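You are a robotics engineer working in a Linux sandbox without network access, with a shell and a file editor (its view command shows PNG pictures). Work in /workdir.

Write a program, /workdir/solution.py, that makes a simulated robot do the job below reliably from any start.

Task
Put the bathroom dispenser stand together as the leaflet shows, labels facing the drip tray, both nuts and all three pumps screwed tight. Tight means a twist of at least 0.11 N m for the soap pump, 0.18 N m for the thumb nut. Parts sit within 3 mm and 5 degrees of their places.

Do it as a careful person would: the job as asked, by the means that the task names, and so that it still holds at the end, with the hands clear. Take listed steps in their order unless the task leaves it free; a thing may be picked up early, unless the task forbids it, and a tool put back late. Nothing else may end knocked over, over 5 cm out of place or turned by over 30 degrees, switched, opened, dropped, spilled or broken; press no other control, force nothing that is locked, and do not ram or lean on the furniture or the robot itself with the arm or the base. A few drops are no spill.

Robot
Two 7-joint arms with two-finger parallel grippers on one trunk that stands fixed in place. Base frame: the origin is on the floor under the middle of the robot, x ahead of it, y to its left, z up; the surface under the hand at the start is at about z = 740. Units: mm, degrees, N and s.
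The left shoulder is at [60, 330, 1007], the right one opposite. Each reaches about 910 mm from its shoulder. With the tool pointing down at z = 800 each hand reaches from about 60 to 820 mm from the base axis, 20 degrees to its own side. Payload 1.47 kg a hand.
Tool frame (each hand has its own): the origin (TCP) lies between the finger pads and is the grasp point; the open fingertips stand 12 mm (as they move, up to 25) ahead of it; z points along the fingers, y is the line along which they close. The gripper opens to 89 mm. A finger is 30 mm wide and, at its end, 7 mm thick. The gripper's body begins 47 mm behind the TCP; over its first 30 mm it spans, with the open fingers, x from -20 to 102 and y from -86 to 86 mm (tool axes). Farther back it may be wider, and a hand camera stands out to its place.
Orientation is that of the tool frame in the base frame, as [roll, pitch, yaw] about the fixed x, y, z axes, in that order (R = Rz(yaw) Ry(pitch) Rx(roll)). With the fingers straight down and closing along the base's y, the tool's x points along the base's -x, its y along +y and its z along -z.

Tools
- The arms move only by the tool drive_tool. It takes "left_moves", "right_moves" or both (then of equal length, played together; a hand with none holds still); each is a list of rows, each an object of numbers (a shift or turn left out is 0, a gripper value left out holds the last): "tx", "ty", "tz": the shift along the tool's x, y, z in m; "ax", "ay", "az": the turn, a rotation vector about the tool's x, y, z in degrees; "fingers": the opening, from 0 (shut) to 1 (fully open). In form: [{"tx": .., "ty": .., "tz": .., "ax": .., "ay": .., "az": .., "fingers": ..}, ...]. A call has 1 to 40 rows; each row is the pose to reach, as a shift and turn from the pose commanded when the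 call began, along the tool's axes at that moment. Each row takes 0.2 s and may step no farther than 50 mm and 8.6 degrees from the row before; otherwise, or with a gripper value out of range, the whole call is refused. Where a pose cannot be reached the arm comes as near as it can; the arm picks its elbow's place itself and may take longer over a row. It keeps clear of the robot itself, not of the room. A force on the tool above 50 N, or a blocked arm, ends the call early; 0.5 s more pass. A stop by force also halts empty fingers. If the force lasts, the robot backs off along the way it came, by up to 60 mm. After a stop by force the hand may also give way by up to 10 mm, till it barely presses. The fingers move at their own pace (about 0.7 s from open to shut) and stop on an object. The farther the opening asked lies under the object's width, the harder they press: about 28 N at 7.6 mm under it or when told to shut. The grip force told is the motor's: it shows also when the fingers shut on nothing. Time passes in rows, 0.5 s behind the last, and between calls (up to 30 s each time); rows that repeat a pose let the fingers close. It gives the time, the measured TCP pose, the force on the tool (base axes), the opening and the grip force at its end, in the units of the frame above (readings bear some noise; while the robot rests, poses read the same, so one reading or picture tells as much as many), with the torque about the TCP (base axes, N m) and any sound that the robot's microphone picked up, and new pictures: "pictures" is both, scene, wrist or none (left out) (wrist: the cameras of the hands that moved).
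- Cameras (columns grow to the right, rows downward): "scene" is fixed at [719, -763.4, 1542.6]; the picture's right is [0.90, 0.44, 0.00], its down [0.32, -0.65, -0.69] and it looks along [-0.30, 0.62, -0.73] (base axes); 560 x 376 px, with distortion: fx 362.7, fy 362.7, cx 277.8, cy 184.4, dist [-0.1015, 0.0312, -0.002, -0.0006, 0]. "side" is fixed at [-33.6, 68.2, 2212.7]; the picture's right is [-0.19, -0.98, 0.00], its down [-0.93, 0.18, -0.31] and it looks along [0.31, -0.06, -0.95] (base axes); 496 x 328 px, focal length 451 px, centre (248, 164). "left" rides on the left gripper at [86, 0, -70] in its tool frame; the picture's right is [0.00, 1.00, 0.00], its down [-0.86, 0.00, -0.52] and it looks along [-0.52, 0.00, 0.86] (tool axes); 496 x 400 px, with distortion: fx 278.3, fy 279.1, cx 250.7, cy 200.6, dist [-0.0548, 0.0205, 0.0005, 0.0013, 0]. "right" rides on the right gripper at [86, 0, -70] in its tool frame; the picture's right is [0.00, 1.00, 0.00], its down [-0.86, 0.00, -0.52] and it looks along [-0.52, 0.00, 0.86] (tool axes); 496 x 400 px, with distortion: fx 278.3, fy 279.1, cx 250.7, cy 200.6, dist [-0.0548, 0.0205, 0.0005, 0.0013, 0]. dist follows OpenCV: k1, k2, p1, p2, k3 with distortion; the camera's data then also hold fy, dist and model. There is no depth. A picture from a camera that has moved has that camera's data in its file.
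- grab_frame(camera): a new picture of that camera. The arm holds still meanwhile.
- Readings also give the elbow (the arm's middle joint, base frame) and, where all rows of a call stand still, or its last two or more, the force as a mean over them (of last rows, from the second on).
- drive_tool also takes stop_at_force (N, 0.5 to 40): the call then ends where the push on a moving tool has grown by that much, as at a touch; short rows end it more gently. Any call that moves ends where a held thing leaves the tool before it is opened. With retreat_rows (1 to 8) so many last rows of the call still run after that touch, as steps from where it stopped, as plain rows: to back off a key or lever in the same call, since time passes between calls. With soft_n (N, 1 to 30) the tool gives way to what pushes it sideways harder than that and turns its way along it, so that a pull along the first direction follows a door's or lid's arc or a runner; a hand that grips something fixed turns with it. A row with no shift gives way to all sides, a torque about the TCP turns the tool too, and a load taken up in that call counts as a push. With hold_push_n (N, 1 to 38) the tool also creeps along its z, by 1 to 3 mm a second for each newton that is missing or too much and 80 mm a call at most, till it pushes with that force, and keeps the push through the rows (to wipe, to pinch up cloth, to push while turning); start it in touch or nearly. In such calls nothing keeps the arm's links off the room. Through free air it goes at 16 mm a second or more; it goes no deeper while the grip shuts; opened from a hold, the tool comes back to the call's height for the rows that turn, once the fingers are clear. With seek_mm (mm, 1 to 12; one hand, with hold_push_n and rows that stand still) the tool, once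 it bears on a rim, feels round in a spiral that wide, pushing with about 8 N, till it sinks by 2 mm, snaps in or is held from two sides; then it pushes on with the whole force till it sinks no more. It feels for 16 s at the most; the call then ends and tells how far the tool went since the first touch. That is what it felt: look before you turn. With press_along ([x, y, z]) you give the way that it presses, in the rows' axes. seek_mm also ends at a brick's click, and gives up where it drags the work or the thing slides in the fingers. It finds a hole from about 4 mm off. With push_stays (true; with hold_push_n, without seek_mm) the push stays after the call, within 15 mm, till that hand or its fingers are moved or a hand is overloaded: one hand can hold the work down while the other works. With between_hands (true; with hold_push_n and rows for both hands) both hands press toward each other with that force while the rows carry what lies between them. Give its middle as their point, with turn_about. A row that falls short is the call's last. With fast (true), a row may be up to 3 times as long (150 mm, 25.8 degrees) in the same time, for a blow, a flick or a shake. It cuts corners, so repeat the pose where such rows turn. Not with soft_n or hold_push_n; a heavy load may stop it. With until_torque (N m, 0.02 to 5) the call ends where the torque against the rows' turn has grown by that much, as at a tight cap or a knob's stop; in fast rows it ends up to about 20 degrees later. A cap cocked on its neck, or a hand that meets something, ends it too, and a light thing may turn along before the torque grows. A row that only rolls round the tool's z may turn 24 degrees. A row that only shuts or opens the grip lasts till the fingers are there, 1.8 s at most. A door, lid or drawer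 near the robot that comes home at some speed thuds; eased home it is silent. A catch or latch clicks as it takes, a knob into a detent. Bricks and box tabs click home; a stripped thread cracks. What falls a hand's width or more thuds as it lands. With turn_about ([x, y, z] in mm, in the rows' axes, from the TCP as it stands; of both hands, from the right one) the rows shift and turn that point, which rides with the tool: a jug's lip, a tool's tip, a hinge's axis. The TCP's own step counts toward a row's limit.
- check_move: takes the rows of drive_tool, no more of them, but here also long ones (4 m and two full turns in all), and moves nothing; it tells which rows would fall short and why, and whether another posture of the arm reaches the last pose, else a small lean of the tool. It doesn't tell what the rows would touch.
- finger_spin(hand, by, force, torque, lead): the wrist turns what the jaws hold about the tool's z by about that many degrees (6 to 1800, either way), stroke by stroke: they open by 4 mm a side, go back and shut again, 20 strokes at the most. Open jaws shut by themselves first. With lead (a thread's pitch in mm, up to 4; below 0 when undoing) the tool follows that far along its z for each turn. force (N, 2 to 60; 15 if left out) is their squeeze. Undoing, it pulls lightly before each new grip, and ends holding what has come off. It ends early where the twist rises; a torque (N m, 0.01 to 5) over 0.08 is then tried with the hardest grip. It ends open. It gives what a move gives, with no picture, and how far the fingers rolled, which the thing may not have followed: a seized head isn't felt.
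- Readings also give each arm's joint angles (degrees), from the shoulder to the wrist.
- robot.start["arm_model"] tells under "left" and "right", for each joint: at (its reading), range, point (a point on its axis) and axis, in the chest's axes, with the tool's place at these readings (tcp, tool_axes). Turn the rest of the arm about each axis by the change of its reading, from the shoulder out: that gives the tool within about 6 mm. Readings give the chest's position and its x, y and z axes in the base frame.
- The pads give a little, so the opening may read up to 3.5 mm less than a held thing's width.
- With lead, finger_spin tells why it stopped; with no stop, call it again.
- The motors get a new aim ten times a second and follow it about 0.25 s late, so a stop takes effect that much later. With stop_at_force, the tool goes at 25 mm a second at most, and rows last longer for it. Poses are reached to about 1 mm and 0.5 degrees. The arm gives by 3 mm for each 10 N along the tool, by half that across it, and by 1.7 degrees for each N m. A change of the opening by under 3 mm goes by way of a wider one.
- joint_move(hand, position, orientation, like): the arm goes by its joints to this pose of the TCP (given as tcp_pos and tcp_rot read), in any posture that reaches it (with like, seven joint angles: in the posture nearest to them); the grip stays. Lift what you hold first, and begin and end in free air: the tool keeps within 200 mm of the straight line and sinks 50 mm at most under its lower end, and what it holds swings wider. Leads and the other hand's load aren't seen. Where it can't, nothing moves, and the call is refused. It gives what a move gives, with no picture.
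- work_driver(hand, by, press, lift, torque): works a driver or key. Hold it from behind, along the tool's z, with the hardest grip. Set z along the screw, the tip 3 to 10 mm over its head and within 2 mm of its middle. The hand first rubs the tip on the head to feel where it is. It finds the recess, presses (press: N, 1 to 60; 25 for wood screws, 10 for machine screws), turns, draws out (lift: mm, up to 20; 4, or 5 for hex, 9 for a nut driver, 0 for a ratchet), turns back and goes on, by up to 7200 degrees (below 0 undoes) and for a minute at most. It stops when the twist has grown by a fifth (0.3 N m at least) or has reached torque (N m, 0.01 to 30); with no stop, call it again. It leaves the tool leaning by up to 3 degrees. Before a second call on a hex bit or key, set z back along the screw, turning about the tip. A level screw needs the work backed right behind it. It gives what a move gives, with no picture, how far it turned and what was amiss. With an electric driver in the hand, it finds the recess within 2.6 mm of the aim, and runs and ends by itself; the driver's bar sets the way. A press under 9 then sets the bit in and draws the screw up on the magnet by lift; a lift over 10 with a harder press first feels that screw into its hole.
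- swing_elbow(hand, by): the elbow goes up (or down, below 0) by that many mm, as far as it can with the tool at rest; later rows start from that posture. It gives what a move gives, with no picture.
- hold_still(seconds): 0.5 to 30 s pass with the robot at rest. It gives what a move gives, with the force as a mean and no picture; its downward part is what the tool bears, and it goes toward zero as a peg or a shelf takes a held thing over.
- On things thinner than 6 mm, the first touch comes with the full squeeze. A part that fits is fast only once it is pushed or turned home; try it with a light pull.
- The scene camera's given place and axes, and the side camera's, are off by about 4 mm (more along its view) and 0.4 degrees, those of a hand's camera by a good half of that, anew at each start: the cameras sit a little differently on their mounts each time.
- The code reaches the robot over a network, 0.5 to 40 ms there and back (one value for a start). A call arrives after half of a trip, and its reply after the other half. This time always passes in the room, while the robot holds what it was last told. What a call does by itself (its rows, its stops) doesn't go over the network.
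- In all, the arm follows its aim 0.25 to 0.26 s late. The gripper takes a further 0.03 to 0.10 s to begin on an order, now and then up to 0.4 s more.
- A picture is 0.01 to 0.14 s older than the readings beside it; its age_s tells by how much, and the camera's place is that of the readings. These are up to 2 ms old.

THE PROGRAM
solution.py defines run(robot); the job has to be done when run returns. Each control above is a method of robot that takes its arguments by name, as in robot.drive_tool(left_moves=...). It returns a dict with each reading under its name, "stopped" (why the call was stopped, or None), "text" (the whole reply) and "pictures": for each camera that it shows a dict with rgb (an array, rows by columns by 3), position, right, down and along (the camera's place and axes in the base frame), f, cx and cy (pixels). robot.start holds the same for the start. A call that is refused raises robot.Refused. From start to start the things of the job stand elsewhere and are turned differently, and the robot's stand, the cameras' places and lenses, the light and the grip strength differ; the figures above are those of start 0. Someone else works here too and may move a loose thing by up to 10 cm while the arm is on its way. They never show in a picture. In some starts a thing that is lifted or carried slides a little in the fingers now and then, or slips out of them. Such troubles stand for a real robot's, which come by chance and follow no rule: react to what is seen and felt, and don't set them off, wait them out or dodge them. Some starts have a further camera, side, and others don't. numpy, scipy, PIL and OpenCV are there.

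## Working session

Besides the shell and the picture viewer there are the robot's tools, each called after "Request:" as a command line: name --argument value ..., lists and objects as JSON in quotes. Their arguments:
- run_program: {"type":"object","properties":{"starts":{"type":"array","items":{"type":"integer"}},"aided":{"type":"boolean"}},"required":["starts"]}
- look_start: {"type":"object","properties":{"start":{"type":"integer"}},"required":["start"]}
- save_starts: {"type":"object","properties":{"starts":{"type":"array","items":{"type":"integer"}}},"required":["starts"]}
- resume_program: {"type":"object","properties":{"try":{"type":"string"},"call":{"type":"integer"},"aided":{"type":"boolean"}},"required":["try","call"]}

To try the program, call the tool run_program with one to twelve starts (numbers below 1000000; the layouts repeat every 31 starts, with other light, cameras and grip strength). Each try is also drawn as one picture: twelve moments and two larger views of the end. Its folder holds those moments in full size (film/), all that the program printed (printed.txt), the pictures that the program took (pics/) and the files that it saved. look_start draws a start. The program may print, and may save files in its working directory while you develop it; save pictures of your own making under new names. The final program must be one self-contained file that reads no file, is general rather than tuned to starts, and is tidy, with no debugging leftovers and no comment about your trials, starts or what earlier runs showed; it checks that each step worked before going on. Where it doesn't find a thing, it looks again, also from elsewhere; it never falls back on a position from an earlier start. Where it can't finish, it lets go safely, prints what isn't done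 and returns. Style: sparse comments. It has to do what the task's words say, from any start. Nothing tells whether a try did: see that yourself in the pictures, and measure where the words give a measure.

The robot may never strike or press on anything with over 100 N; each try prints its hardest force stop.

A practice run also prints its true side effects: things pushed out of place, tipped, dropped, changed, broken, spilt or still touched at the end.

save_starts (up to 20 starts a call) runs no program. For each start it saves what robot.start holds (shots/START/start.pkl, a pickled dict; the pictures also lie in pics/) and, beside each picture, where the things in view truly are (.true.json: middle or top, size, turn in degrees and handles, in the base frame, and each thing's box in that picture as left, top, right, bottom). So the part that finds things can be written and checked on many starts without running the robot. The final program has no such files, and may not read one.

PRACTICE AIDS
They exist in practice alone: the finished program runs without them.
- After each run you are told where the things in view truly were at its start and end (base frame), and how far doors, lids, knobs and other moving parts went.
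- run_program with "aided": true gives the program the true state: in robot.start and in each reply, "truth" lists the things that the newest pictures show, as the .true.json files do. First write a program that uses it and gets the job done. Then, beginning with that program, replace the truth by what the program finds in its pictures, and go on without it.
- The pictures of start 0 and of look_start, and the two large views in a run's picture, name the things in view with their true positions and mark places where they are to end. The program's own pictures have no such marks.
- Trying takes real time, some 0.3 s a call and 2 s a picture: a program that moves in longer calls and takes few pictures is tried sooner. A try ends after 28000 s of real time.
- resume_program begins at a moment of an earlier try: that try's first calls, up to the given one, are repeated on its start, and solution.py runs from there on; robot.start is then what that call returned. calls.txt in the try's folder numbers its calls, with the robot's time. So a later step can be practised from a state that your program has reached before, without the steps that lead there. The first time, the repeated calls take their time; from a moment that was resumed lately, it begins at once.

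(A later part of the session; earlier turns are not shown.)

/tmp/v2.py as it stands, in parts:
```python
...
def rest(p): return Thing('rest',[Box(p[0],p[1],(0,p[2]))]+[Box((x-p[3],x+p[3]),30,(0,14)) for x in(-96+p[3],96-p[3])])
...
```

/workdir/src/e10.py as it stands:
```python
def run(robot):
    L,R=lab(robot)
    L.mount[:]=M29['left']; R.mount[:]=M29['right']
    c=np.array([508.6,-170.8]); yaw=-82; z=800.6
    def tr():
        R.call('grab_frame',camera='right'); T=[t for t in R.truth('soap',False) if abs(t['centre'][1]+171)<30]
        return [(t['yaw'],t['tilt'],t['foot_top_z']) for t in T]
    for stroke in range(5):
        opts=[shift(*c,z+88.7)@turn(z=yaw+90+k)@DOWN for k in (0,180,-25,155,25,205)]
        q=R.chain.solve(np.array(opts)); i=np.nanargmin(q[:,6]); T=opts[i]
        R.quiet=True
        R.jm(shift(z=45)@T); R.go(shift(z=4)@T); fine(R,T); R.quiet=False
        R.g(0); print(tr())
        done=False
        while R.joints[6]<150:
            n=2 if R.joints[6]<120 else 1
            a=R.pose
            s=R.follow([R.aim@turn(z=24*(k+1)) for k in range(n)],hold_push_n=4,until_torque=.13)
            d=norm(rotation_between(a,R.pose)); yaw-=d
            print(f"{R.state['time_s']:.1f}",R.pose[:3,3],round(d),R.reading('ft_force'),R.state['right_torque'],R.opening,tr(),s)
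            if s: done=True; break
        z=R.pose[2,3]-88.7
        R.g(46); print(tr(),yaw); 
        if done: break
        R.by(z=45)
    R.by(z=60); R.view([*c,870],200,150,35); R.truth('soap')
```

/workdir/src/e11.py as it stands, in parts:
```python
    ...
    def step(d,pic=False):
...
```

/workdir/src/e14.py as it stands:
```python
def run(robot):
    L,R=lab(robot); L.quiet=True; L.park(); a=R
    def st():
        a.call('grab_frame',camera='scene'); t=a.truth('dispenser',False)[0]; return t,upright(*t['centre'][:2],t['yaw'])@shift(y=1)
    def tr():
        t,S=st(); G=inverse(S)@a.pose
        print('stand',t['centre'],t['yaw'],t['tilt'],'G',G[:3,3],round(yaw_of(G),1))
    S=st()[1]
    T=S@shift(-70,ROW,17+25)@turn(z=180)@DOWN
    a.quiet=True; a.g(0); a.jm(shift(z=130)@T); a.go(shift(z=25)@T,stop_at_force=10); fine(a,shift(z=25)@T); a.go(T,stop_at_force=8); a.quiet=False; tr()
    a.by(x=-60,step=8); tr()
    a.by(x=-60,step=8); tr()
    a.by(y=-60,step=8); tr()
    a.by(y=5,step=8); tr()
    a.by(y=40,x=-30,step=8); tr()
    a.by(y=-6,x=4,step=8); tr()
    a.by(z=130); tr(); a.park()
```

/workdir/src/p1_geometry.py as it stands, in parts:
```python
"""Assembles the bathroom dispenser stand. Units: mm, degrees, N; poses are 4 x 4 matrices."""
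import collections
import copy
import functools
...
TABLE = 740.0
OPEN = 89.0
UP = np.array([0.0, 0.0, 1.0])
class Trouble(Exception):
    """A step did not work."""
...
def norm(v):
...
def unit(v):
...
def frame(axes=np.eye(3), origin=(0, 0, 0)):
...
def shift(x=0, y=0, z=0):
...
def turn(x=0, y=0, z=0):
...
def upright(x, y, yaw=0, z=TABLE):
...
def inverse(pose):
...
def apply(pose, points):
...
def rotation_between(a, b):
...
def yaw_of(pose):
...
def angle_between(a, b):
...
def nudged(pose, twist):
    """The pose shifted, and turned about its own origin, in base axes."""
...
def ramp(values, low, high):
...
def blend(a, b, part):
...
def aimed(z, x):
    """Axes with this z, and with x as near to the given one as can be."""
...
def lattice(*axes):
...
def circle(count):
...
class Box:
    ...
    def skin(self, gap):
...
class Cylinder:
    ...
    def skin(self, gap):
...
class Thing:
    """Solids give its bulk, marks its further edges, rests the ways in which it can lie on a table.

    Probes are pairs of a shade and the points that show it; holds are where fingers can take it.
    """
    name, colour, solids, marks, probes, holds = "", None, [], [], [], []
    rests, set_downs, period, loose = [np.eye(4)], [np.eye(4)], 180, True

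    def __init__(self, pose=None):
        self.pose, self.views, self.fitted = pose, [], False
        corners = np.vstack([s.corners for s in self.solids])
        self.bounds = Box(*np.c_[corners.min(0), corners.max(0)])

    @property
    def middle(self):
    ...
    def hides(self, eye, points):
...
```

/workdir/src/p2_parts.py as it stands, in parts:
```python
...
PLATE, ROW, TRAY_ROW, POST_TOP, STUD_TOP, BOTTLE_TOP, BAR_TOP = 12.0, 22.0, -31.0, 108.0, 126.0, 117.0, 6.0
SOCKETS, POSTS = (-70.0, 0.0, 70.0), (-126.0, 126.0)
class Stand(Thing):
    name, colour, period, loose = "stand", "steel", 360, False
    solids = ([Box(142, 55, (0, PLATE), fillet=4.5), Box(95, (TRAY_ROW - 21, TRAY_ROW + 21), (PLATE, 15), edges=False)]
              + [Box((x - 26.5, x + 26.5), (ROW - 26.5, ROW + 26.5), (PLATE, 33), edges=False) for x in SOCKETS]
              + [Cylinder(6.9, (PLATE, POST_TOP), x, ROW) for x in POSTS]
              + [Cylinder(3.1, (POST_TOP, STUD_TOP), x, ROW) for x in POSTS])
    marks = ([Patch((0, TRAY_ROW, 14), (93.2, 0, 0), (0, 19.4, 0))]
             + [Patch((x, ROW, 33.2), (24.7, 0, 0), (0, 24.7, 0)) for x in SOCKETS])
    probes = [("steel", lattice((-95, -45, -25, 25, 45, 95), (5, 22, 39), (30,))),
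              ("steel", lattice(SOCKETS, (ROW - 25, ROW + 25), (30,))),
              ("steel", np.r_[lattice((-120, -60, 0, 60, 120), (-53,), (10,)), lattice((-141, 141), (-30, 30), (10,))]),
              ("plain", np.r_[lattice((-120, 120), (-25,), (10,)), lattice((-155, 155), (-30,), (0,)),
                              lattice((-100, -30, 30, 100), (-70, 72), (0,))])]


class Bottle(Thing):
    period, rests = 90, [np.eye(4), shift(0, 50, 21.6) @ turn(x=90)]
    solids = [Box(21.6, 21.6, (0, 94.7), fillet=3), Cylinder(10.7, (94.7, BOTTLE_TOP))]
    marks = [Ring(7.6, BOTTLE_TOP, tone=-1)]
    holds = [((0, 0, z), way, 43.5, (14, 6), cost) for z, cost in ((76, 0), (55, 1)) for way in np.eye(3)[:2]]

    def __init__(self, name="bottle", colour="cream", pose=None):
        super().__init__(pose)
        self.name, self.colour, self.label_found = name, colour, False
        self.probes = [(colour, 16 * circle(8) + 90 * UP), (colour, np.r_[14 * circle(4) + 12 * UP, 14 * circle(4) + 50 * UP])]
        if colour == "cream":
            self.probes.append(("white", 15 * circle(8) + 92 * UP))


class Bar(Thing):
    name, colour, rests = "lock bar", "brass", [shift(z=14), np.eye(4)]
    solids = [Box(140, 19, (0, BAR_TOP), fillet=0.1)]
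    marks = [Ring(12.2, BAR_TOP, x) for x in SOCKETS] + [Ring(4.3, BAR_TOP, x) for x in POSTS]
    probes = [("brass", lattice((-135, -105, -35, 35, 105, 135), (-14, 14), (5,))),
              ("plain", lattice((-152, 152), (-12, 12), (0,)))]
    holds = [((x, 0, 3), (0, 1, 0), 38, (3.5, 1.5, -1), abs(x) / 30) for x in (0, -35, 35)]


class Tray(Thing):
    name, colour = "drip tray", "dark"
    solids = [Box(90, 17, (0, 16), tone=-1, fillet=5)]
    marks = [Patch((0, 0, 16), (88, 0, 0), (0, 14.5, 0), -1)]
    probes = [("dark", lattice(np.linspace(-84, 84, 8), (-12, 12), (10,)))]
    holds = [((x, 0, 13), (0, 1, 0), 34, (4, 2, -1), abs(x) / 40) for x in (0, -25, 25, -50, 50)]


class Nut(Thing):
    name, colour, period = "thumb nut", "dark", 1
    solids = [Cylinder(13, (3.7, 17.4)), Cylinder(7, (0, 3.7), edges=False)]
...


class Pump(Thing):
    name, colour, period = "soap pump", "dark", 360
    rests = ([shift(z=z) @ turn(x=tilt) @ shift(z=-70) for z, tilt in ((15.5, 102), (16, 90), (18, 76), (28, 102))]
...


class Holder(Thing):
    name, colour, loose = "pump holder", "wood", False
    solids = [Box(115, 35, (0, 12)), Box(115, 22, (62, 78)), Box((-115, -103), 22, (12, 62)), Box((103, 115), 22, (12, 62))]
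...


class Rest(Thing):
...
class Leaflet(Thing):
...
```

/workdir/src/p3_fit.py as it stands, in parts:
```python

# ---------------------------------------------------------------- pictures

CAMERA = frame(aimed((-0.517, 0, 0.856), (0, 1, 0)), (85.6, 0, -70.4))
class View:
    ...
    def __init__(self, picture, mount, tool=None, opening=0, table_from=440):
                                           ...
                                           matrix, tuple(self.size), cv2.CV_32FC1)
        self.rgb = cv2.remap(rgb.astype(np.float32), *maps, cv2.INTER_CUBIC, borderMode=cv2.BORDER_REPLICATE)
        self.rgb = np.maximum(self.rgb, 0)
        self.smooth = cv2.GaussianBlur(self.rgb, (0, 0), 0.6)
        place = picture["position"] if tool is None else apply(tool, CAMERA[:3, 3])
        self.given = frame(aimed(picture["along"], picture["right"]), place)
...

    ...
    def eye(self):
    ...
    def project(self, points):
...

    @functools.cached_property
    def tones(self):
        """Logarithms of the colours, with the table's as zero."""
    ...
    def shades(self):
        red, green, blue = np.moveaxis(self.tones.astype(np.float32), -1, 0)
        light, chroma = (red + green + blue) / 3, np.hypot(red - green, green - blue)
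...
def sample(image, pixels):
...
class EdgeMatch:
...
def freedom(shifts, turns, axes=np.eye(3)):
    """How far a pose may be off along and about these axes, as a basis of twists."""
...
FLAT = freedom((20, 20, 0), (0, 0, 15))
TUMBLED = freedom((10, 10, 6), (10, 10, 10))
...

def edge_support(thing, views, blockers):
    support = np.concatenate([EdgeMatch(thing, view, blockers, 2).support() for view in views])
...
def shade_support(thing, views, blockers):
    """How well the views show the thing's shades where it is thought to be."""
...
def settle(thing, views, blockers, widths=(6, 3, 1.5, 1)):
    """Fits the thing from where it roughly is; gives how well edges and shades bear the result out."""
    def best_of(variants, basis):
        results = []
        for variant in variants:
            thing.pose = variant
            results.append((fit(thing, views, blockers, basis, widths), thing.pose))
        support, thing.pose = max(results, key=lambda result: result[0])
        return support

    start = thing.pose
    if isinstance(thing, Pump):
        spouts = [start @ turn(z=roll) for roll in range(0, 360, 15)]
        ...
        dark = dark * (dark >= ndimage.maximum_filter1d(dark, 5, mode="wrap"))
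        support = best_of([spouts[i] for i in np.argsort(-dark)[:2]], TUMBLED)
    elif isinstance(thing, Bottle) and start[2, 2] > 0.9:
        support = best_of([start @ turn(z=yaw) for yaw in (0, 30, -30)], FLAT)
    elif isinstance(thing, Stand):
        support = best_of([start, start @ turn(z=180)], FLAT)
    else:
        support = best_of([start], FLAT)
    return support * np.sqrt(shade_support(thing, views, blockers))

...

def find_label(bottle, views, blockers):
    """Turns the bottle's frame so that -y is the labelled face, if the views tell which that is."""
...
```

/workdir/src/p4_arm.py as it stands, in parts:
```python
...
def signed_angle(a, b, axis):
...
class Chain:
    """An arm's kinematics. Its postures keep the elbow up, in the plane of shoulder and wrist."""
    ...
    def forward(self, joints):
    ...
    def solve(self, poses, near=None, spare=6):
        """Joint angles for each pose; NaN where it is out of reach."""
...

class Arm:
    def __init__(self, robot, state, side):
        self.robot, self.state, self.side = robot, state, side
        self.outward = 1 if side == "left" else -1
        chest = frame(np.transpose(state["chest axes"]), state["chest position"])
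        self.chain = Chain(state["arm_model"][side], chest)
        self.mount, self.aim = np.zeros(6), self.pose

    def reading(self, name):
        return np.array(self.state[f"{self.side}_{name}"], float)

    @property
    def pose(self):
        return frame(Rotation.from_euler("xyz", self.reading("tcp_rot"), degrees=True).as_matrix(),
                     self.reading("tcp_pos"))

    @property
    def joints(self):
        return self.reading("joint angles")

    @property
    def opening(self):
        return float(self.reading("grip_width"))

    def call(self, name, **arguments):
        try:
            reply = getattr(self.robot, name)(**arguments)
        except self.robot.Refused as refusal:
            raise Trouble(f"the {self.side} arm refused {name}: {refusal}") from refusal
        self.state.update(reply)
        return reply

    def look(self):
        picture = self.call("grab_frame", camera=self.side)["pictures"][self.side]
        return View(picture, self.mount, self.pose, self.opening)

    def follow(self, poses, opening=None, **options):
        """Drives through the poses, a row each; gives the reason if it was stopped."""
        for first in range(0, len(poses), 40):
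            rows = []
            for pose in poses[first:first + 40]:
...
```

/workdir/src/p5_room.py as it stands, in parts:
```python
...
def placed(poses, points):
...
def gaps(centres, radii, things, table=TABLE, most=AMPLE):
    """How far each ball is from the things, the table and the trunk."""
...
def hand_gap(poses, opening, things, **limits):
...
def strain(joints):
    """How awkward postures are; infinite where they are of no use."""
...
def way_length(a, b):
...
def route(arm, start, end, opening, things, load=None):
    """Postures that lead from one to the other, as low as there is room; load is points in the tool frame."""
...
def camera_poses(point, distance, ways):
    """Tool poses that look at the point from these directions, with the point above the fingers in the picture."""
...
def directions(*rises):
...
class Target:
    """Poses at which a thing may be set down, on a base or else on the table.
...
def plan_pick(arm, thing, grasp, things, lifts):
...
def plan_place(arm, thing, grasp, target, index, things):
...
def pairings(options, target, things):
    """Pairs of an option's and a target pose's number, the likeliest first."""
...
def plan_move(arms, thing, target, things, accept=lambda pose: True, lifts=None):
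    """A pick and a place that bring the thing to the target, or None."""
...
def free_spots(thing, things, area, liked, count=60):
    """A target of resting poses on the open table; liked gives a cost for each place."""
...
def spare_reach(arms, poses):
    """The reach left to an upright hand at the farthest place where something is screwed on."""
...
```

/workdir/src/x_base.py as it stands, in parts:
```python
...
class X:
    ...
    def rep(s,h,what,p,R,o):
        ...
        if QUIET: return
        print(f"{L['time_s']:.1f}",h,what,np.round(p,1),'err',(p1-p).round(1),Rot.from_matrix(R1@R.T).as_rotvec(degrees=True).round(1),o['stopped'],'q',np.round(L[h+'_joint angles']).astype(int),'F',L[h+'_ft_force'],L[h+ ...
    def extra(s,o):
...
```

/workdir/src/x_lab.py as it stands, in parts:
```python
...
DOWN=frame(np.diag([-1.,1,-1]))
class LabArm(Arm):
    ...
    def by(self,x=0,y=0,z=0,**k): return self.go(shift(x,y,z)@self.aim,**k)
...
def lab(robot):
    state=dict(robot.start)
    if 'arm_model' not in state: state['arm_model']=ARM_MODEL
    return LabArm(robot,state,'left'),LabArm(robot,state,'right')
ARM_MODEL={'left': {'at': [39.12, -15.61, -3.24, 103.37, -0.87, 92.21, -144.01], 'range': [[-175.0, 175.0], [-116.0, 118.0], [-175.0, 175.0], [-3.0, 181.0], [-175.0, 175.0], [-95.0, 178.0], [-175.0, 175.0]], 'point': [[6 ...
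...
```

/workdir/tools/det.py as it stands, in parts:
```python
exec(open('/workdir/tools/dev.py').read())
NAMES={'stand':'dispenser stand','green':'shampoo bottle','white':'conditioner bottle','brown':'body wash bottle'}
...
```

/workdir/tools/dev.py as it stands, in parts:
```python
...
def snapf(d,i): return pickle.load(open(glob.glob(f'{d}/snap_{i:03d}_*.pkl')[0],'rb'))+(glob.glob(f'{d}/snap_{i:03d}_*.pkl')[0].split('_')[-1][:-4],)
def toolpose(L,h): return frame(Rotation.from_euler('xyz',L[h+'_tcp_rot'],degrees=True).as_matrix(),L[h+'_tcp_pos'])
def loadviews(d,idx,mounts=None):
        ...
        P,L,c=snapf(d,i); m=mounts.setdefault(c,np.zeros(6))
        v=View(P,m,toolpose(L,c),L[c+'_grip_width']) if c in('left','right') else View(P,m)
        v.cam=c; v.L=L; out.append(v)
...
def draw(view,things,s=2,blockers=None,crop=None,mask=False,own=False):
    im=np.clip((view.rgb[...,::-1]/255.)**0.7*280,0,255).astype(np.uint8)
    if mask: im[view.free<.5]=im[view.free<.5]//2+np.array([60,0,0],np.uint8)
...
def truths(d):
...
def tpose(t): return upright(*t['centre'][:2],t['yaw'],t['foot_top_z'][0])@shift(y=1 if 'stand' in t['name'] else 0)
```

```bash
cd /workdir; python3 - <<'E'
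s=open('src/p4_arm.py').read()
s=s[:s.index('class Arm:')]+'''class Arm:
    """One arm's readings and moves. Its aim is the pose last commanded."""

    def __init__(self, robot, state, side):
        self.robot, self.state, self.side = robot, state, side
        self.outward = 1 if side == "left" else -1
        chest = frame(np.transpose(state["chest axes"]), state["chest position"])
        self.chain = Chain(state["arm_model"][side], chest)
        self.mount, self.aim, self.asked = np.zeros(6), self.pose, self.opening

    def reading(self, name):
        return np.array(self.state[f"{self.side}_{name}"], float)

    @property
    def pose(self):
        return frame(Rotation.from_euler("xyz", self.reading("tcp_rot"), degrees=True).as_matrix(),
                     self.reading("tcp_pos"))

    @property
    def joints(self):
        return self.reading("joint angles")

    @property
    def opening(self):
        return float(self.reading("grip_width"))

    @property
    def wound(self):
        """The last joint's angle, counted clockwise as seen from behind the hand."""
        return self.joints[6] * np.sign(self.chain.axes[6] @ self.chain.tool[:3, 2])

    def call(self, name, **arguments):
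        try:
            reply = getattr(self.robot, name)(**arguments)
        except self.robot.Refused as refusal:
            raise Trouble(f"the {self.side} arm refused {name}: {refusal}") from refusal
        self.state.update(reply)
        return reply

    def look(self, table_from):
        picture = self.call("grab_frame", camera=self.side)["pictures"][self.side]
        return View(picture, self.mount, self.pose, self.opening, table_from)

    def drive(self, twists, **options):
        """Sends rows of shift and turn from the aim; gives the reason if it was stopped."""
        rows = [dict(zip(("tx", "ty", "tz", "ax", "ay", "az"), (twist / np.repeat([1000, 1], 3)).tolist()),
                     fingers=float(np.clip(self.asked / OPEN, 0, 1))) for twist in np.array(twists, float)]
        stopped = self.call("drive_tool", **{f"{self.side}_moves": rows}, **options)["stopped"]
        self.aim = self.aim @ shift(*twists[-1][:3]) @ turn(*twists[-1][3:])
        if "hold_push_n" in options or stopped:
            self.aim = self.pose
        elif norm((self.aim - self.pose)[:3, 3]) > 7 + norm(self.reading("ft_force")):
            self.aim, stopped = self.pose, "the hand fell short"
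        return stopped

    def follow(self, poses, **options):
        for first in range(0, len(poses), 40):
            steps = [inverse(self.aim) @ pose for pose in poses[first:first + 40]]
            stopped = self.drive([np.r_[step[:3, 3], rotation_between(np.eye(4), step)] for step in steps], **options)
            if stopped:
                return stopped
        return None

    def line(self, goal, step=25, **options):
        far, angle = norm(goal[:3, 3] - self.aim[:3, 3]), norm(rotation_between(self.aim, goal))
        count = int(max(far / step, angle / min(8, step))) + 1
        return self.follow([blend(self.aim, goal, (i + 1) / count) for i in range(count)], **options)

    def slide(self, way, **options):
        return self.line(shift(*way) @ self.aim, **options)

    def line_up(self, goal, within=0.5, angle=0.4, **options):
        """Corrects what the readings show to be left of the way to the goal."""
        for attempt in range(6):
            offset, askew = (goal - self.pose)[:3, 3], rotation_between(self.pose, goal)
            askew *= norm(askew) > angle and attempt < 3
            if norm(offset * [1, 1, 0.5]) < within and not askew.any():
                break
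            stopped = self.line(nudged(self.aim, np.r_[offset, askew]), **options)
            if stopped or norm(self.reading("ft_force")[:2]) > 4:
                return stopped
        return None

    def travel(self, path):
        """Drives the tool along the poses that these postures give."""
        poses = self.chain.forward(path)
        turns = Rotation.from_matrix(poses[1:, :3, :3] @ np.swapaxes(poses[:-1, :3, :3], 1, 2)).magnitude()
        rows = np.max([norm(np.diff(poses[:, :3, 3], axis=0)) / 44, np.degrees(turns) / 7.8,
                       np.abs(np.diff(path, axis=0)).max(1) / 11], 0)
        done = np.r_[0, np.cumsum(rows + 1e-6)]
        parts = np.linspace(0, 1, int(1.2 * done[-1]) + 3)[1:]
        marks = done[-1] * (0.7 * parts + 0.15 * (1 - np.cos(np.pi * parts)))
        return self.follow(self.chain.forward(np.transpose([np.interp(marks, done, angles) for angles in path.T])))

    def roll(self, angle, step=23.5, **options):
        count = int(abs(angle) / step) + 1
        return self.drive([(0, 0, 0, 0, 0, angle * (i + 1) / count) for i in range(count)], **options)

    def grip(self, opening):
        self.asked = opening
        self.drive([np.zeros(6)])
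        return self.opening

    def jump(self, joints):
        goal = self.chain.forward(joints[None])[0]
        angles = Rotation.from_matrix(goal[:3, :3]).as_euler("xyz", degrees=True)
        stopped = self.call("joint_move", hand=self.side, position=goal[:3, 3].tolist(),
                            orientation=angles.tolist(), like=joints.tolist())["stopped"]
        self.aim = self.pose if stopped else goal
        return stopped
'''
open('src/p4_arm.py','w').write(s)
s=open('src/p3_fit.py').read()
s=s[:s.index('def find_label')]+'''def find_label(bottle, blockers):
    """Turns the bottle's frame so that -y is the labelled face; else gives the faces that are still in doubt."""
    others, contrasts = [b for b in blockers if b is not bottle], np.full(4, np.nan)
    faces = np.array([bottle.pose @ turn(z=90 * side) for side in range(4)])
    for side, face in enumerate(faces):
        label, blank = (apply(face, lattice((-8, 0, 8), (-21.8,), z)) for z in ((40, 48, 62, 70), (10, 16, 22)))
        best = 0.22
        for view in bottle.views:
            facing = unit(label.mean(0) - view.eye) @ face[:3, 1]
            seen = [points[view.sees(points, others)] for points in (label, blank)]
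            if facing > best and min(map(len, seen)) > 3:
                inner, outer = (np.median(np.log(sample(view.smooth, view.project(p)) + 2).mean(1)) for p in seen)
                contrasts[side], best = (outer - inner) * (1 if bottle.colour == "cream" else -1), facing
    likely = contrasts > 0.6 if np.any(contrasts > 0.6) else ~(contrasts < 0.4)
    if likely.sum() == 1:
        bottle.pose, bottle.label_found = faces[likely][0], True
    return -faces[likely if likely.any() else ~likely, :3, 1]
'''
s=s.replace('''    def best_of(variants, basis):
        results = []
        for variant in variants:
            thing.pose = variant
            results.append((fit(thing, views, blockers, basis, widths), thing.pose))
        support, thing.pose = max(results, key=lambda result: result[0])
        return support

    start = thing.pose
    if isinstance(thing, Pump):''','''    start, basis = thing.pose, FLAT
    if isinstance(thing, Pump):''')
s=s.replace('''        support = best_of([spouts[i] for i in np.argsort(-dark)[:2]], TUMBLED)
    elif isinstance(thing, Bottle) and start[2, 2] > 0.9:
        support = best_of([start @ turn(z=yaw) for yaw in (0, 30, -30)], FLAT)
    elif isinstance(thing, Stand):
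        support = best_of([start, start @ turn(z=180)], FLAT)
    else:
        support = best_of([start], FLAT)
    return support * np.sqrt(shade_support(thing, views, blockers))''','''        variants, basis = [spouts[i] for i in np.argsort(-dark)[:2]], TUMBLED
    else:
        variants = [start @ turn(z=yaw) for yaw in (thing.mistaken_for if start[2, 2] > 0.9 else (0,))]
    return best_fit(thing, variants, views, blockers, basis, widths) * np.sqrt(shade_support(thing, views, blockers))''')
s=s.replace('''def edge_support(''','''def best_fit(thing, variants, *fitting):
    results = []
    for variant in variants:
        thing.pose = variant
        results.append((fit(thing, *fitting), thing.pose))
    support, thing.pose = max(results, key=lambda result: result[0])
    return support


def edge_support(''')
s=s.replace('''        self.rgb = cv2.remap(rgb.astype(np.float32), *maps, cv2.INTER_CUBIC, borderMode=cv2.BORDER_REPLICATE)
        self.rgb = np.maximum(self.rgb, 0)
        self.smooth = cv2.GaussianBlur(self.rgb, (0, 0), 0.6)
''','''        straight = cv2.remap(rgb.astype(np.float32), *maps, cv2.INTER_CUBIC, borderMode=cv2.BORDER_REPLICATE)
        self.smooth = cv2.GaussianBlur(np.maximum(straight, 0), (0, 0), 0.6)
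''')
s=s.replace('''    @functools.cached_property
    def tones(self):''','''    def tones(self):''').replace("self.tones.astype","self.tones().astype")
open('src/p3_fit.py','w').write(s)
s=open('src/p1_geometry.py').read()
s=s.replace("rests, set_downs, period, loose = [np.eye(4)], [np.eye(4)], 180, True","rests, set_downs, period, mistaken_for, loose, sure = [np.eye(4)], [np.eye(4)], 180, (0,), True, 0.3")
open('src/p1_geometry.py','w').write(s)
s=open('src/p2_parts.py').read()
s=s.replace('name, colour, period, loose = "stand", "steel", 360, False','name, colour, period, mistaken_for, loose = "stand", "steel", 360, (0, 180), False')
s=s.replace('period, rests = 90, [np.eye(4), shift(0, 50, 21.6) @ turn(x=90)]','period, mistaken_for, rests = 90, (0, 30, -30), [np.eye(4), shift(0, 50, 21.6) @ turn(x=90)]')
s=s.replace('name, colour, period = "thumb nut", "dark", 1','name, colour, period, sure = "thumb nut", "dark", 1, 0.45')
s=s.replace('name, colour, period = "soap pump", "dark", 360','name, colour, period, sure = "soap pump", "dark", 360, 0.4')
open('src/p2_parts.py','w').write(s)
E
sed -i 's/view.rgb\[/view.smooth[/' tools/dev.py
cat > src/p6_cell.py <<'E'


# ---------------------------------------------------------------- moving about and finding things

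SURVEY = ((440, 130), (700, 130), (700, 430), (440, 440))
WHOLE_TABLE = ((230, 1000), (-720, 720))


def around(point, reach):
    return [(value - reach, value + reach) for value in point[:2]]


class Cell:
    """The arms, and what is known of the things. A thing without a pose has not been found."""

    def __init__(self, robot):
        state = dict(robot.start)
        self.arms = [Arm(robot, state, side) for side in ("right", "left")]
        self.busy, self.held = None, None
        self.stand, self.tray, self.bar, self.holder = Stand(), Tray(), Bar(), Holder()
        self.bottles = [Bottle("shampoo", "green"), Bottle("conditioner", "cream"), Bottle("body wash", "brown")]
        self.nuts, self.pumps = [Nut() for _ in POSTS], [Pump() for _ in SOCKETS]
        self.parts = [self.bar, self.tray, *self.bottles, *self.pumps, *self.nuts]
        self.leaflet, self.rest = Leaflet(), Rest()
        self.things = [self.leaflet, self.holder, self.rest, self.stand, *self.parts]
        self.area = np.array([(440.0, 800.0), (-450.0, 450.0)])

    def known(self, *but):
        return [thing for thing in self.things if thing.pose is not None and thing not in but]

    def parking(self, arm):
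        return arm.chain.solve(upright(300, 560 * arm.outward, 180 + 40 * arm.outward, 1150) @ DOWN)[0]

    def park(self):
        if self.busy:
            self.go(self.busy, self.parking(self.busy), 0)
            self.busy = None

    def go(self, arm, joints, opening=None, load=None):
        """Brings one arm to a posture, with the other out of its way."""
        if self.busy is not arm:
            self.park()
            self.busy = arm
        path = route(arm, arm.joints, joints, max(arm.opening, opening or 0), self.known(self.held), load)
        if path is None:
            raise Trouble(f"the {arm.side} arm has no free way")
        if opening is not None:
            arm.asked = opening
        stopped = arm.travel(path)
        if stopped:
            raise Trouble(f"the {arm.side} arm was stopped on its way")

    def look(self):
        return self.busy.look(self.area[0, 0])

    def look_at(self, point, distance, ways=directions(75, 55), arms=None, but=None):
        """A view of the point from the handiest of these directions."""
        options, things = [], self.known()
        poses = np.vstack([camera_poses(point, distance * part, ways) for part in (1, 1.25)])
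        eyes = placed(poses, CAMERA[None, :3, 3])[:, 0]
        marks = point + 15 * np.r_[circle(6), [UP]]
        hidden = [np.any([marks[:, 2] < 0] + [t.hides(eye, marks) for t in things if t is not but], 0) for eye in eyes]
        costs = 6 * np.mean(hidden, 1) + norm(eyes - point) / distance * 3 + 99 * (hand_gap(poses, 0, things) < 22)
        for arm in arms or self.arms:
            joints = arm.chain.solve(poses)
            total = costs + strain(joints) + 2 * way_length(joints, arm.joints) + 2 * (arm is not self.busy)
            options += [(cost, arm, posture) for cost, posture in zip(total, joints) if cost < 99]
        for _, arm, joints in sorted(options, key=lambda option: option[0])[:12]:
            if route(arm, arm.joints, joints, arm.opening, things) is not None:
                self.go(arm, joints, 0)
                return self.look()
        return None

    def look_round(self, point, distance, count, rises, **choices):
        """Views of the point from several sides, as far as they can be had."""
        views, ways = [], directions(*rises)
        while len(views) < count and len(ways):
            view = self.look_at(point, distance, ways, **choices)
            if view is None:
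                break
            views.append(view)
            ways = ways[unit(ways[:, :2]) @ unit((view.eye - point)[:2]) < 0.4]
        return views

    def survey(self):
        views, camera = [], frame(aimed(-UP, (0, -1, 0)))
        for arm in self.arms:
            for x, y in SURVEY:
                joints = arm.chain.solve(shift(x, y * arm.outward, TABLE + 425) @ camera @ inverse(CAMERA))[0]
                self.go(arm, joints, 0)
                views.append(self.look())
        return views

    def spot(self, thing, views, region, count=5):
        """Searches the views for a thing; True if it shows there."""
        before = thing.pose
        others = [t for t in self.known(thing) if not (t.fitted and thing is self.stand)]
        found = bool(views) and search(thing, views, others, region, count) > thing.sure
        thing.pose, thing.views = (thing.pose, list(views)) if found else (None, [])
        thing.label_found = False
        if found and thing is self.stand and before is not None:
            self.carry_along(before)
        return found

    def carry_along(self, before):
        for part in self.known():
            if part.fitted:
                part.pose = self.stand.pose @ inverse(before) @ part.pose

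    def hunt(self, thing, near=None, anywhere=True):
        """Looks for a thing: where it was last, over the whole table, then round whatever could hide it."""
        before = thing.pose
        if near is not None:
            spot = np.r_[np.clip(near[:2], *self.area.T), TABLE + 20]
            for distance, count in ((330, 1), (270, 3)):
                thing.pose = before
                if self.spot(thing, self.look_round(spot, distance, count, (75, 55)), around(spot, 220)):
                    return
        thing.pose = before
        if anywhere and self.spot(thing, self.survey(), WHOLE_TABLE):
            return
        for cover in [self.holder, self.stand, *self.pumps, self.tray, self.bar]:
            if cover.pose is not None and cover is not thing and not cover.fitted:
                spot = np.r_[cover.middle[:2], TABLE + 30]
                views = self.look_round(spot, 260, 4, (60, 45), but=cover)
                for some in (views, *itertools.combinations(views, 2)):
                    if self.spot(thing, some, around(spot, 60 + norm(cover.bounds.half)), 8):
                        return
        raise Trouble(f"the {thing.name} is nowhere to be seen")

    def confirm(self, thing, view):
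        """Refines a thing's pose with a new view; False if that doesn't show it there."""
        before, things = thing.pose, self.known()
        earlier = [v for v in thing.views if v.sees(thing.corners, ()).any()][-3:] if isinstance(thing, Pump) else []
        if thing is self.stand:
            fit(thing, [view], things, FLAT, (5, 2.5, 1.2, 0.8))
        else:
            settle(thing, earlier + [view], things)
        if edge_support(thing, [view], things) * np.sqrt(shade_support(thing, [view], things)) < 0.7 * thing.sure:
            thing.pose = before
            return False
        thing.views = thing.views[-8:] + [view]
        if isinstance(thing, Bottle) and norm(rotation_between(before, thing.pose)) > 25:
            thing.label_found = False
        if thing is self.stand:
            self.carry_along(before)
        return True

    def check(self, thing, view):
        """Makes sure of a thing and its loose neighbours; False if it took further looking."""
        lost = [] if self.confirm(thing, view) else [thing]
        for other in self.known(thing):
            near = other.loose and not other.fitted and other.distance(thing.corners).min() < 70
            if near and view.sees(other.corners, self.known(other)).mean() > 0.7 and not self.confirm(other, view):
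                lost.append(other)
        for other in lost:
            self.hunt(other, other.middle)
        return not lost

    def read_label(self, bottle):
        ways = directions(55, 40)
        for _ in range(5):
            faces = find_label(bottle, self.known())
            if bottle.label_found:
                return
            view = self.look_at(bottle.middle, 230, ways[np.max(ways @ faces.T, 1) > 0.45], but=bottle)
            if view is None:
                return
            ways = ways[ways @ unit(view.eye - bottle.middle) < 0.97]
            self.check(bottle, view)

    def get_bearings(self):
        """Finds the things, and the errors in the mounts of the hand cameras."""
        for arm in self.arms:
            arm.jump(self.parking(arm))
        views = self.survey()
        self.spot(self.leaflet, views, ((600, 1000), WHOLE_TABLE[1]))
        for thing in (self.holder, self.bar, self.tray, self.stand, *self.bottles):
            self.spot(thing, views, WHOLE_TABLE)
        if self.bar.pose is not None and self.bar.pose[2, 3] > TABLE + 5:
            self.rest.pose = self.bar.pose @ shift(z=TABLE - self.bar.pose[2, 3])
        if self.stand.pose is None:
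            self.hunt(self.stand)
        calibrate(self.known(self.leaflet, self.rest), views, self.known(), views[::len(SURVEY)])
        for thing in self.pumps + self.nuts:
            self.spot(thing, views, WHOLE_TABLE)
        self.area = np.transpose([f(np.vstack([t.corners for t in self.known(self.leaflet)])[:, :2], 0)
                                  for f in (np.min, np.max)]) + [15, -15]
        close = [view for arm in self.arms[::-1]
                 for view in self.look_round(self.stand.middle - 35 * UP, 240, 3, (70, 50), arms=[arm], but=self.stand)]
        flat = [t for t in self.known(self.leaflet, self.rest) if not isinstance(t, Pump)]
        calibrate(flat, views + close, self.known(), close, (4, 2, 1.2, 0.8, 0.8))
        for thing in self.known():
            thing.views += close
        for thing in self.parts:
            if thing.pose is None:
                self.hunt(thing, anywhere=False)
E
cat > src/p7_job.py <<'E'


# ---------------------------------------------------------------- the job

PUMP_RESTING, PUMP_HOME, NUT_RESTING, NUT_HOME = BOTTLE_TOP - 68.4, BOTTLE_TOP - 74.0, STUD_TOP - 2.5, POST_TOP + BAR_TOP
SCREWING_HEIGHT = TABLE + NUT_HOME + 29.2
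TOUCH = {"stop_at_force": 6}

Thread = collections.namedtuple("Thread", "width opening lift needed aim")
NUT_THREAD, PUMP_THREAD = Thread(26.3, 38, 0, 0.18, 0.28), Thread(31.6, 46, 46, 0.11, 0.21)


class Job(Cell):
    def take(self, thing, pick):
        arm, goal, way = pick.arm, thing.pose @ pick.grasp.pose, unit(pick.approach)
        start = shift(*pick.approach) @ goal
        if norm((start - arm.aim)[:3, 3]) > 3 or norm(rotation_between(arm.aim, start)) > 2:
            arm.line(start)
        stopped = arm.line(shift(*5 * way) @ goal, **TOUCH) or arm.line_up(goal, 1, 1.5, **TOUCH)
        if stopped and norm((arm.pose - goal)[:3, 3]) > 5:
            arm.line(start)
            raise Trouble(f"the hand met something on its way to the {thing.name}")
        if abs(arm.grip(0) - pick.grasp.width) > 4.5:
            arm.grip(pick.grasp.width + APPROACH_GAP)
            arm.line(start)
            raise Trouble(f"the fingers missed the {thing.name}")
        self.held, thing.views = thing, []
        if arm.slide(pick.lift, stop_at_force=14):
            raise Trouble(f"the {thing.name} did not come free")

    def in_hand(self, thing, grasp, view):
        """The grasp as the camera shows it."""
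        tool, things = self.busy.pose, self.known()
        basis = freedom((6, 0.3, 5), (1, 6, 0.5), tool[:3, :3])
        for slips in ([(0, 0, 0)], itertools.product((-7, 0, 7), (0, 8), (-15, 0, 15))):
            variants = [tool @ shift(x, 0, z) @ turn(y=tilt) @ inverse(grasp.pose) for x, z, tilt in slips]
            support = best_fit(thing, variants, [view], things, basis, (6, 3, 1.5, 1))
            if support > 0.4:
                break
        if support < 0.2:
            raise Trouble(f"the {thing.name} doesn't show in the hand")
        return grasp._replace(pose=inverse(thing.pose) @ tool)

    def lower(self, grasp, place, feel):
        """Lowers the held thing onto its place; False if it stays too high."""
        arm, target = self.busy, place.target
        goal = target.poses[place.index] @ grasp.pose
        for height in target.gates:
            gate = shift(z=height) @ goal
            if arm.line(gate, **TOUCH) or arm.line_up(gate, angle=0.3 if target.base else 2, **TOUCH):
                break
        else:
            arm.slide((0, 0, -3 - target.gates[-1]), step=3, **TOUCH)
        if feel and (arm.pose - goal)[2, 3] > target.slack:
            arm.drive([np.zeros(6)] * 2, hold_push_n=9, seek_mm=4, press_along=(-arm.pose[2, :3]).tolist())
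        return (arm.pose - goal)[2, 3] < target.slack

    def put(self, thing, grasp, place):
        arm, target = self.busy, place.target
        self.go(arm, place.joints, load=apply(inverse(grasp.pose), thing.skin(10)))
        for attempt in range(4):
            thing.pose, view = arm.pose @ inverse(grasp.pose), self.look()
            grasp = self.in_hand(thing, grasp, view)
            if target.base and not self.confirm(self.stand, view):
                raise Trouble("the stand is not where it was")
            if target.base in self.bottles:
                fit(target.base, [view], self.known(), freedom((0.7, 0.7, 0), (0, 0, 0.5)), (2, 1))
            hover = shift(z=target.hover) @ target.poses[place.index] @ grasp.pose
            if norm((hover - arm.aim)[:3, 3]) > 4 or norm(rotation_between(arm.aim, hover)) > 2:
                arm.line(hover, step=8)
            if self.lower(grasp, place, attempt > 0 and target.base is not None):
                break
            arm.line(hover)
        else:
            raise Trouble(f"the {thing.name} does not go home")
        if abs(arm.opening - grasp.width) > 5:
            raise Trouble(f"the {thing.name} has left the hand")
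        arm.grip(grasp.width + RELEASE_GAP)
        self.held, thing.pose = None, target.poses[place.index]
        arm.slide(place.retreat)

    def carry(self, thing, plan):
        """Takes a thing after a fresh look at it, and sets it down; gives its target, or None if there is no plan."""
        seen_from = None
        for _ in range(6):
            move = plan()
            if move is None:
                return None
            pick, place = move
            self.go(pick.arm, pick.joints, pick.grasp.width + APPROACH_GAP)
            if seen_from is not None and norm((pick.arm.pose - seen_from)[:3, 3]) < 60:
                break
            planned, seen_from = thing.pose, pick.arm.pose
            if not self.check(thing, self.look()):
                seen_from = None
            elif norm(thing.middle - apply(planned, thing.bounds.mid)) < 12 and (
                    norm(rotation_between(planned, thing.pose)) < 12):
                things = self.known(thing)
                pick = plan_pick(pick.arm, thing, pick.grasp, things, [pick.lift])
                if pick:
                    break
        else:
            raise Trouble(f"the {thing.name} does not stay where it is seen")
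        self.take(thing, pick)
        self.put(thing, pick.grasp, place)
        if place.target.base is None:
            self.check(thing, self.look())
        return place.target

    def spots(self, thing, keep_clear=()):
        shoulders = [arm.chain.shoulder[:2] for arm in self.arms]

        def liked(spots):
            reaches = np.array([norm(spots[:, :2] - shoulder) for shoulder in shoulders])
            return (2 * ramp(np.abs(reaches.min(0) - 460), 80, 220) + ramp(reaches.max(0), 600, 800)
                    + norm((spots - thing.middle)[:, :2]) / 400)

        return free_spots(thing, self.known(thing) + list(keep_clear), self.area, liked)

    def plan_step(self, thing, target, things, keep_clear=(), lifts=None):
        """A move to the target, or else to a place on the table, if possible one that leads on to the target."""
        def leads_on(pose):
            moved = copy.copy(thing)
            moved.pose = pose
            return next(tries) < 8 and plan_move(self.arms, moved, target, things) is not None

        if isinstance(thing, Bottle) and target and not thing.label_found:
            self.read_label(thing)
            target = target if thing.label_found else None
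        move, tries = target and plan_move(self.arms, thing, target, things, lifts=lifts), itertools.count()
        if move is None:
            spots = self.spots(thing, keep_clear)
            move = target and plan_move(self.arms, thing, spots, things, leads_on, lifts)
            move = move or plan_move(self.arms, thing, spots, things, lifts=lifts)
        return move

    def bring(self, thing, target=None, keep_clear=(), waiting=()):
        """Brings a thing to the target, or just out of the way; what hinders that is set aside first."""
        lifts = None
        for _ in range(7):
            if thing.pose is None:
                self.hunt(thing)
            reached = self.carry(thing, lambda: self.plan_step(thing, target, self.known(thing), keep_clear, lifts))
            if reached is None:
                near = [t for t in self.known(thing, *waiting)
                        if t.loose and not t.fitted and t.distance(thing.corners).min() < 60]
                near.sort(key=lambda t: (self.plan_step(thing, None, self.known(thing, t), keep_clear) is None,
                                         t.distance(apply(thing.pose, thing.skin(10))).min()))
                if near:
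                    self.bring(near[0], None, keep_clear, (*waiting, thing))
                elif lifts is None:
                    lifts = [45 * UP]
                else:
                    break
            elif reached is target or target is None:
                return
        raise Trouble(f"the {thing.name} cannot be taken")

    def recover(self):
        """Gets the hand empty and clear after a step went wrong, and finds what it had held."""
        arm, thing = self.busy, self.held
        if thing and arm.opening > 2.5:
            grasp = Grasp(inverse(thing.pose) @ arm.pose, arm.opening, 0)
            spots, things = self.spots(thing), self.known(thing)
            places = (plan_place(arm, thing, grasp, spots, index, things)
                      for _, index in pairings([(arm, grasp, arm.joints, 0)], spots, things))
            with contextlib.suppress(Trouble, StopIteration):
                self.put(thing, grasp, next(filter(None, places)))
            if self.held:
                arm.slide(-250 * UP, **TOUCH)
                arm.grip(arm.opening + APPROACH_GAP)
        self.held = None
        if arm and arm.pose[2, 3] < TABLE + 180:
            arm.slide(60 * UP, stop_at_force=10)
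        if thing:
            thing.pose = None
            self.hunt(thing, arm.pose[:3, 3])

    def insist(self, step, *arguments):
        for attempts_left in range(4, -1, -1):
            try:
                return step(*arguments)
            except Trouble as trouble:
                print(trouble)
                self.recover()
                if not attempts_left:
                    raise

    def draw_stand_near(self):
        """Clears the stand, and slides it by a socket till an upright hand reaches every screw."""
        stand = self.stand
        for part in self.known(stand):
            if part.loose and not part.fitted and part.distance(apply(stand.pose, stand.skin(5))).min() < 6:
                self.bring(part)
        for _ in range(6):
            if spare_reach(self.arms, stand.pose) > -8:
                return
            plan = plan_drag(self.arms, stand, self.known(stand), self.area)
            if plan is None:
                break
            arm, tool, pull, poses, hindrances = plan
            if hindrances:
                self.bring(hindrances[0], None, [Stand(pose) for pose in poses[::2]])
                continue
            self.go(arm, arm.chain.solve(shift(z=70) @ tool)[0], 0)
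            before = stand.pose
            if not self.check(stand, self.look()):
                continue
            tool = stand.pose @ inverse(before) @ tool
            if arm.line(shift(z=26) @ tool, **TOUCH) or arm.line_up(shift(z=26) @ tool, 1.5, 2, **TOUCH):
                raise Trouble("the fingers did not get into the socket")
            arm.line(tool, **TOUCH)
            way = unit(pull)
            arm.slide(20 * way - 2 * UP, step=6)
            stopped = arm.slide(pull - 2 * UP, step=9)
            arm.slide(-17 * way + 4 * UP, step=6)
            arm.slide(70 * UP)
            stand.pose = poses[-1]
            self.hunt(stand, stand.middle)
            if stopped:
                raise Trouble("the stand did not slide")
        raise Trouble("the stand cannot be brought within reach")

    def sits(self, part, pose, loose_by=(3, 3, 0), turned_by=3):
        """Looks whether a part is at this pose, from elsewhere too if it doesn't seem so."""
        for attempt in range(3):
            view = self.look_at(part.middle, 220, directions(55, 40)[attempt::3], but=part) if attempt else self.look()
            part.pose = pose
            if view is not None:
                basis = freedom(loose_by, (0, 0, turned_by))
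                support = fit(part, [view], self.known(), basis, (4, 2, 1))
                off = inverse(pose) @ part.pose
                if support > 0.25 and norm(off[:3, 3]) < 2.8 and (abs(yaw_of(off)) < 5 or turned_by > 5):
                    return True
        part.pose = pose
        return False

    def install(self, part, target):
        self.bring(part, target)
        if not self.sits(part, part.pose):
            self.hunt(part, part.middle)
            raise Trouble(f"the {part.name} does not sit in its place")
        part.fitted = True

    def tighten(self, arm, thread):
        """Turns on in small steps; True once the twist shows the thread to be tight."""
        twists = []
        while len(twists) < 14 and arm.wound < 168:
            arm.drive([(0, 0, 0, 0, 0, 3.5)] * 3)
            twists.append(arm.reading("torque")[2])
            if len(twists) > 1 and np.mean(twists[-2:]) > thread.aim:
                return True
        return len(twists) > 8 and np.mean(twists[-4:]) > thread.needed + 0.04

    def screw(self, part, thread):
        """Turns a part home from above, stroke by stroke. A spout is kept between the fingers."""
        centre = upright(*part.pose[:2, 3], 180, SCREWING_HEIGHT) @ DOWN
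        top = shift(z=50) @ centre
        arm = min(self.arms, key=lambda a: strain(a.chain.solve(top, spare=2)[0]) + (a is not self.busy))
        middle = arm.chain.solve(top, spare=2)[0]
        sense = np.sign(arm.chain.axes[6] @ arm.chain.tool[:3, 2])
        centre = centre @ turn(z=-sense * middle[6])
        spout = signed_angle(centre[:3, 0], part.pose[:3, 1], -UP)
        for stroke in range(12):
            start = (spout + 160) % 180 - 160 if thread.lift else -160
            if stroke:
                arm.roll(start - arm.wound)
            else:
                self.go(arm, np.r_[middle[:6], sense * start], thread.opening)
            goal = centre @ turn(z=start)
            if (thread.lift or not stroke) and arm.line(shift(z=4) @ goal, **TOUCH) or arm.line_up(goal, 0.8, 1, **TOUCH):
                raise Trouble(f"the fingers did not get round the {part.name}")
            if abs(arm.grip(0) - thread.width) > 4.5:
                arm.grip(thread.opening)
                raise Trouble(f"the fingers missed the {part.name}")
            before = arm.pose
            tight = arm.roll(160 - start, hold_push_n=4, until_torque=0.13) and self.tighten(arm, thread)
            turned = signed_angle(before[:3, 0], arm.pose[:3, 0], -UP)
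            spout, part.pose = spout + turned, part.pose @ turn(z=-turned)
            arm.grip(thread.opening)
            if tight and thread.lift:
                # The bottle has turned along within its play, and is turned back to the middle of it.
                arm.grip(0)
                arm.roll(-3.5)
                arm.grip(thread.opening)
            if tight or thread.lift:
                arm.slide((thread.lift + 14 * bool(tight)) * UP if thread.lift else 60 * UP)
            if tight:
                return
        raise Trouble(f"the {part.name} does not get tight")

    def fasten(self, parts, target, home, thread):
        """Puts the handiest of these parts on its thread, unless one is there already, and screws it tight."""
        axis = target.poses[0, :3, 3]
        part = min((p for p in parts if not p.fitted), key=lambda p: np.inf if p.pose is None else norm(p.middle - axis))
        if part.pose is None or norm((part.pose[:3, 3] - axis)[:2]) > 4 or part.pose[2, 3] < axis[2] - 15:
            self.bring(part, target)
            if not self.sits(part, part.pose, (1, 1, 3), 10):
                self.hunt(part, part.middle)
                raise Trouble(f"the {part.name} did not stay on its thread")
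        self.screw(part, thread)
        if not self.sits(part, upright(*part.pose[:2, 3], yaw_of(part.pose), target.base.pose[2, 3] + home), (1, 1, 3), 15):
            raise Trouble(f"the {part.name} is not all the way down")
        part.fitted = True

    def steps(self):
        """What is to be done, in the leaflet's order."""
        stand, either_way = self.stand, [np.eye(4), turn(z=180)]
        any_way = np.array([turn(z=yaw) for yaw in range(0, 360, 15)])
        yield "finding the parts", self.get_bearings
        yield "bringing the stand within reach", self.draw_stand_near
        yield "drip tray", self.install, self.tray, Target(shift(0, TRAY_ROW, PLATE) @ either_way, stand, (16, 12, 8), 6)
        for bottle, x in zip(self.bottles, SOCKETS):
            yield bottle.name, self.install, bottle, Target([shift(x, ROW, PLATE)], stand, (24, 21, 18), 3)
        yield "lock bar", self.install, self.bar, Target(shift(0, ROW, POST_TOP) @ either_way, stand, (24, 21, 18, 15), 4)
        for number, x in enumerate(POSTS, 1):
            target = Target(shift(x, ROW, NUT_RESTING) @ any_way[::2], stand, (6, 3.5), 2.5, from_above=True)
            yield f"thumb nut {number}", self.fasten, self.nuts, target, NUT_HOME, NUT_THREAD
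        for bottle in self.bottles:
            target = Target(shift(z=PUMP_RESTING) @ any_way, bottle, (73, 10, 7), 3)
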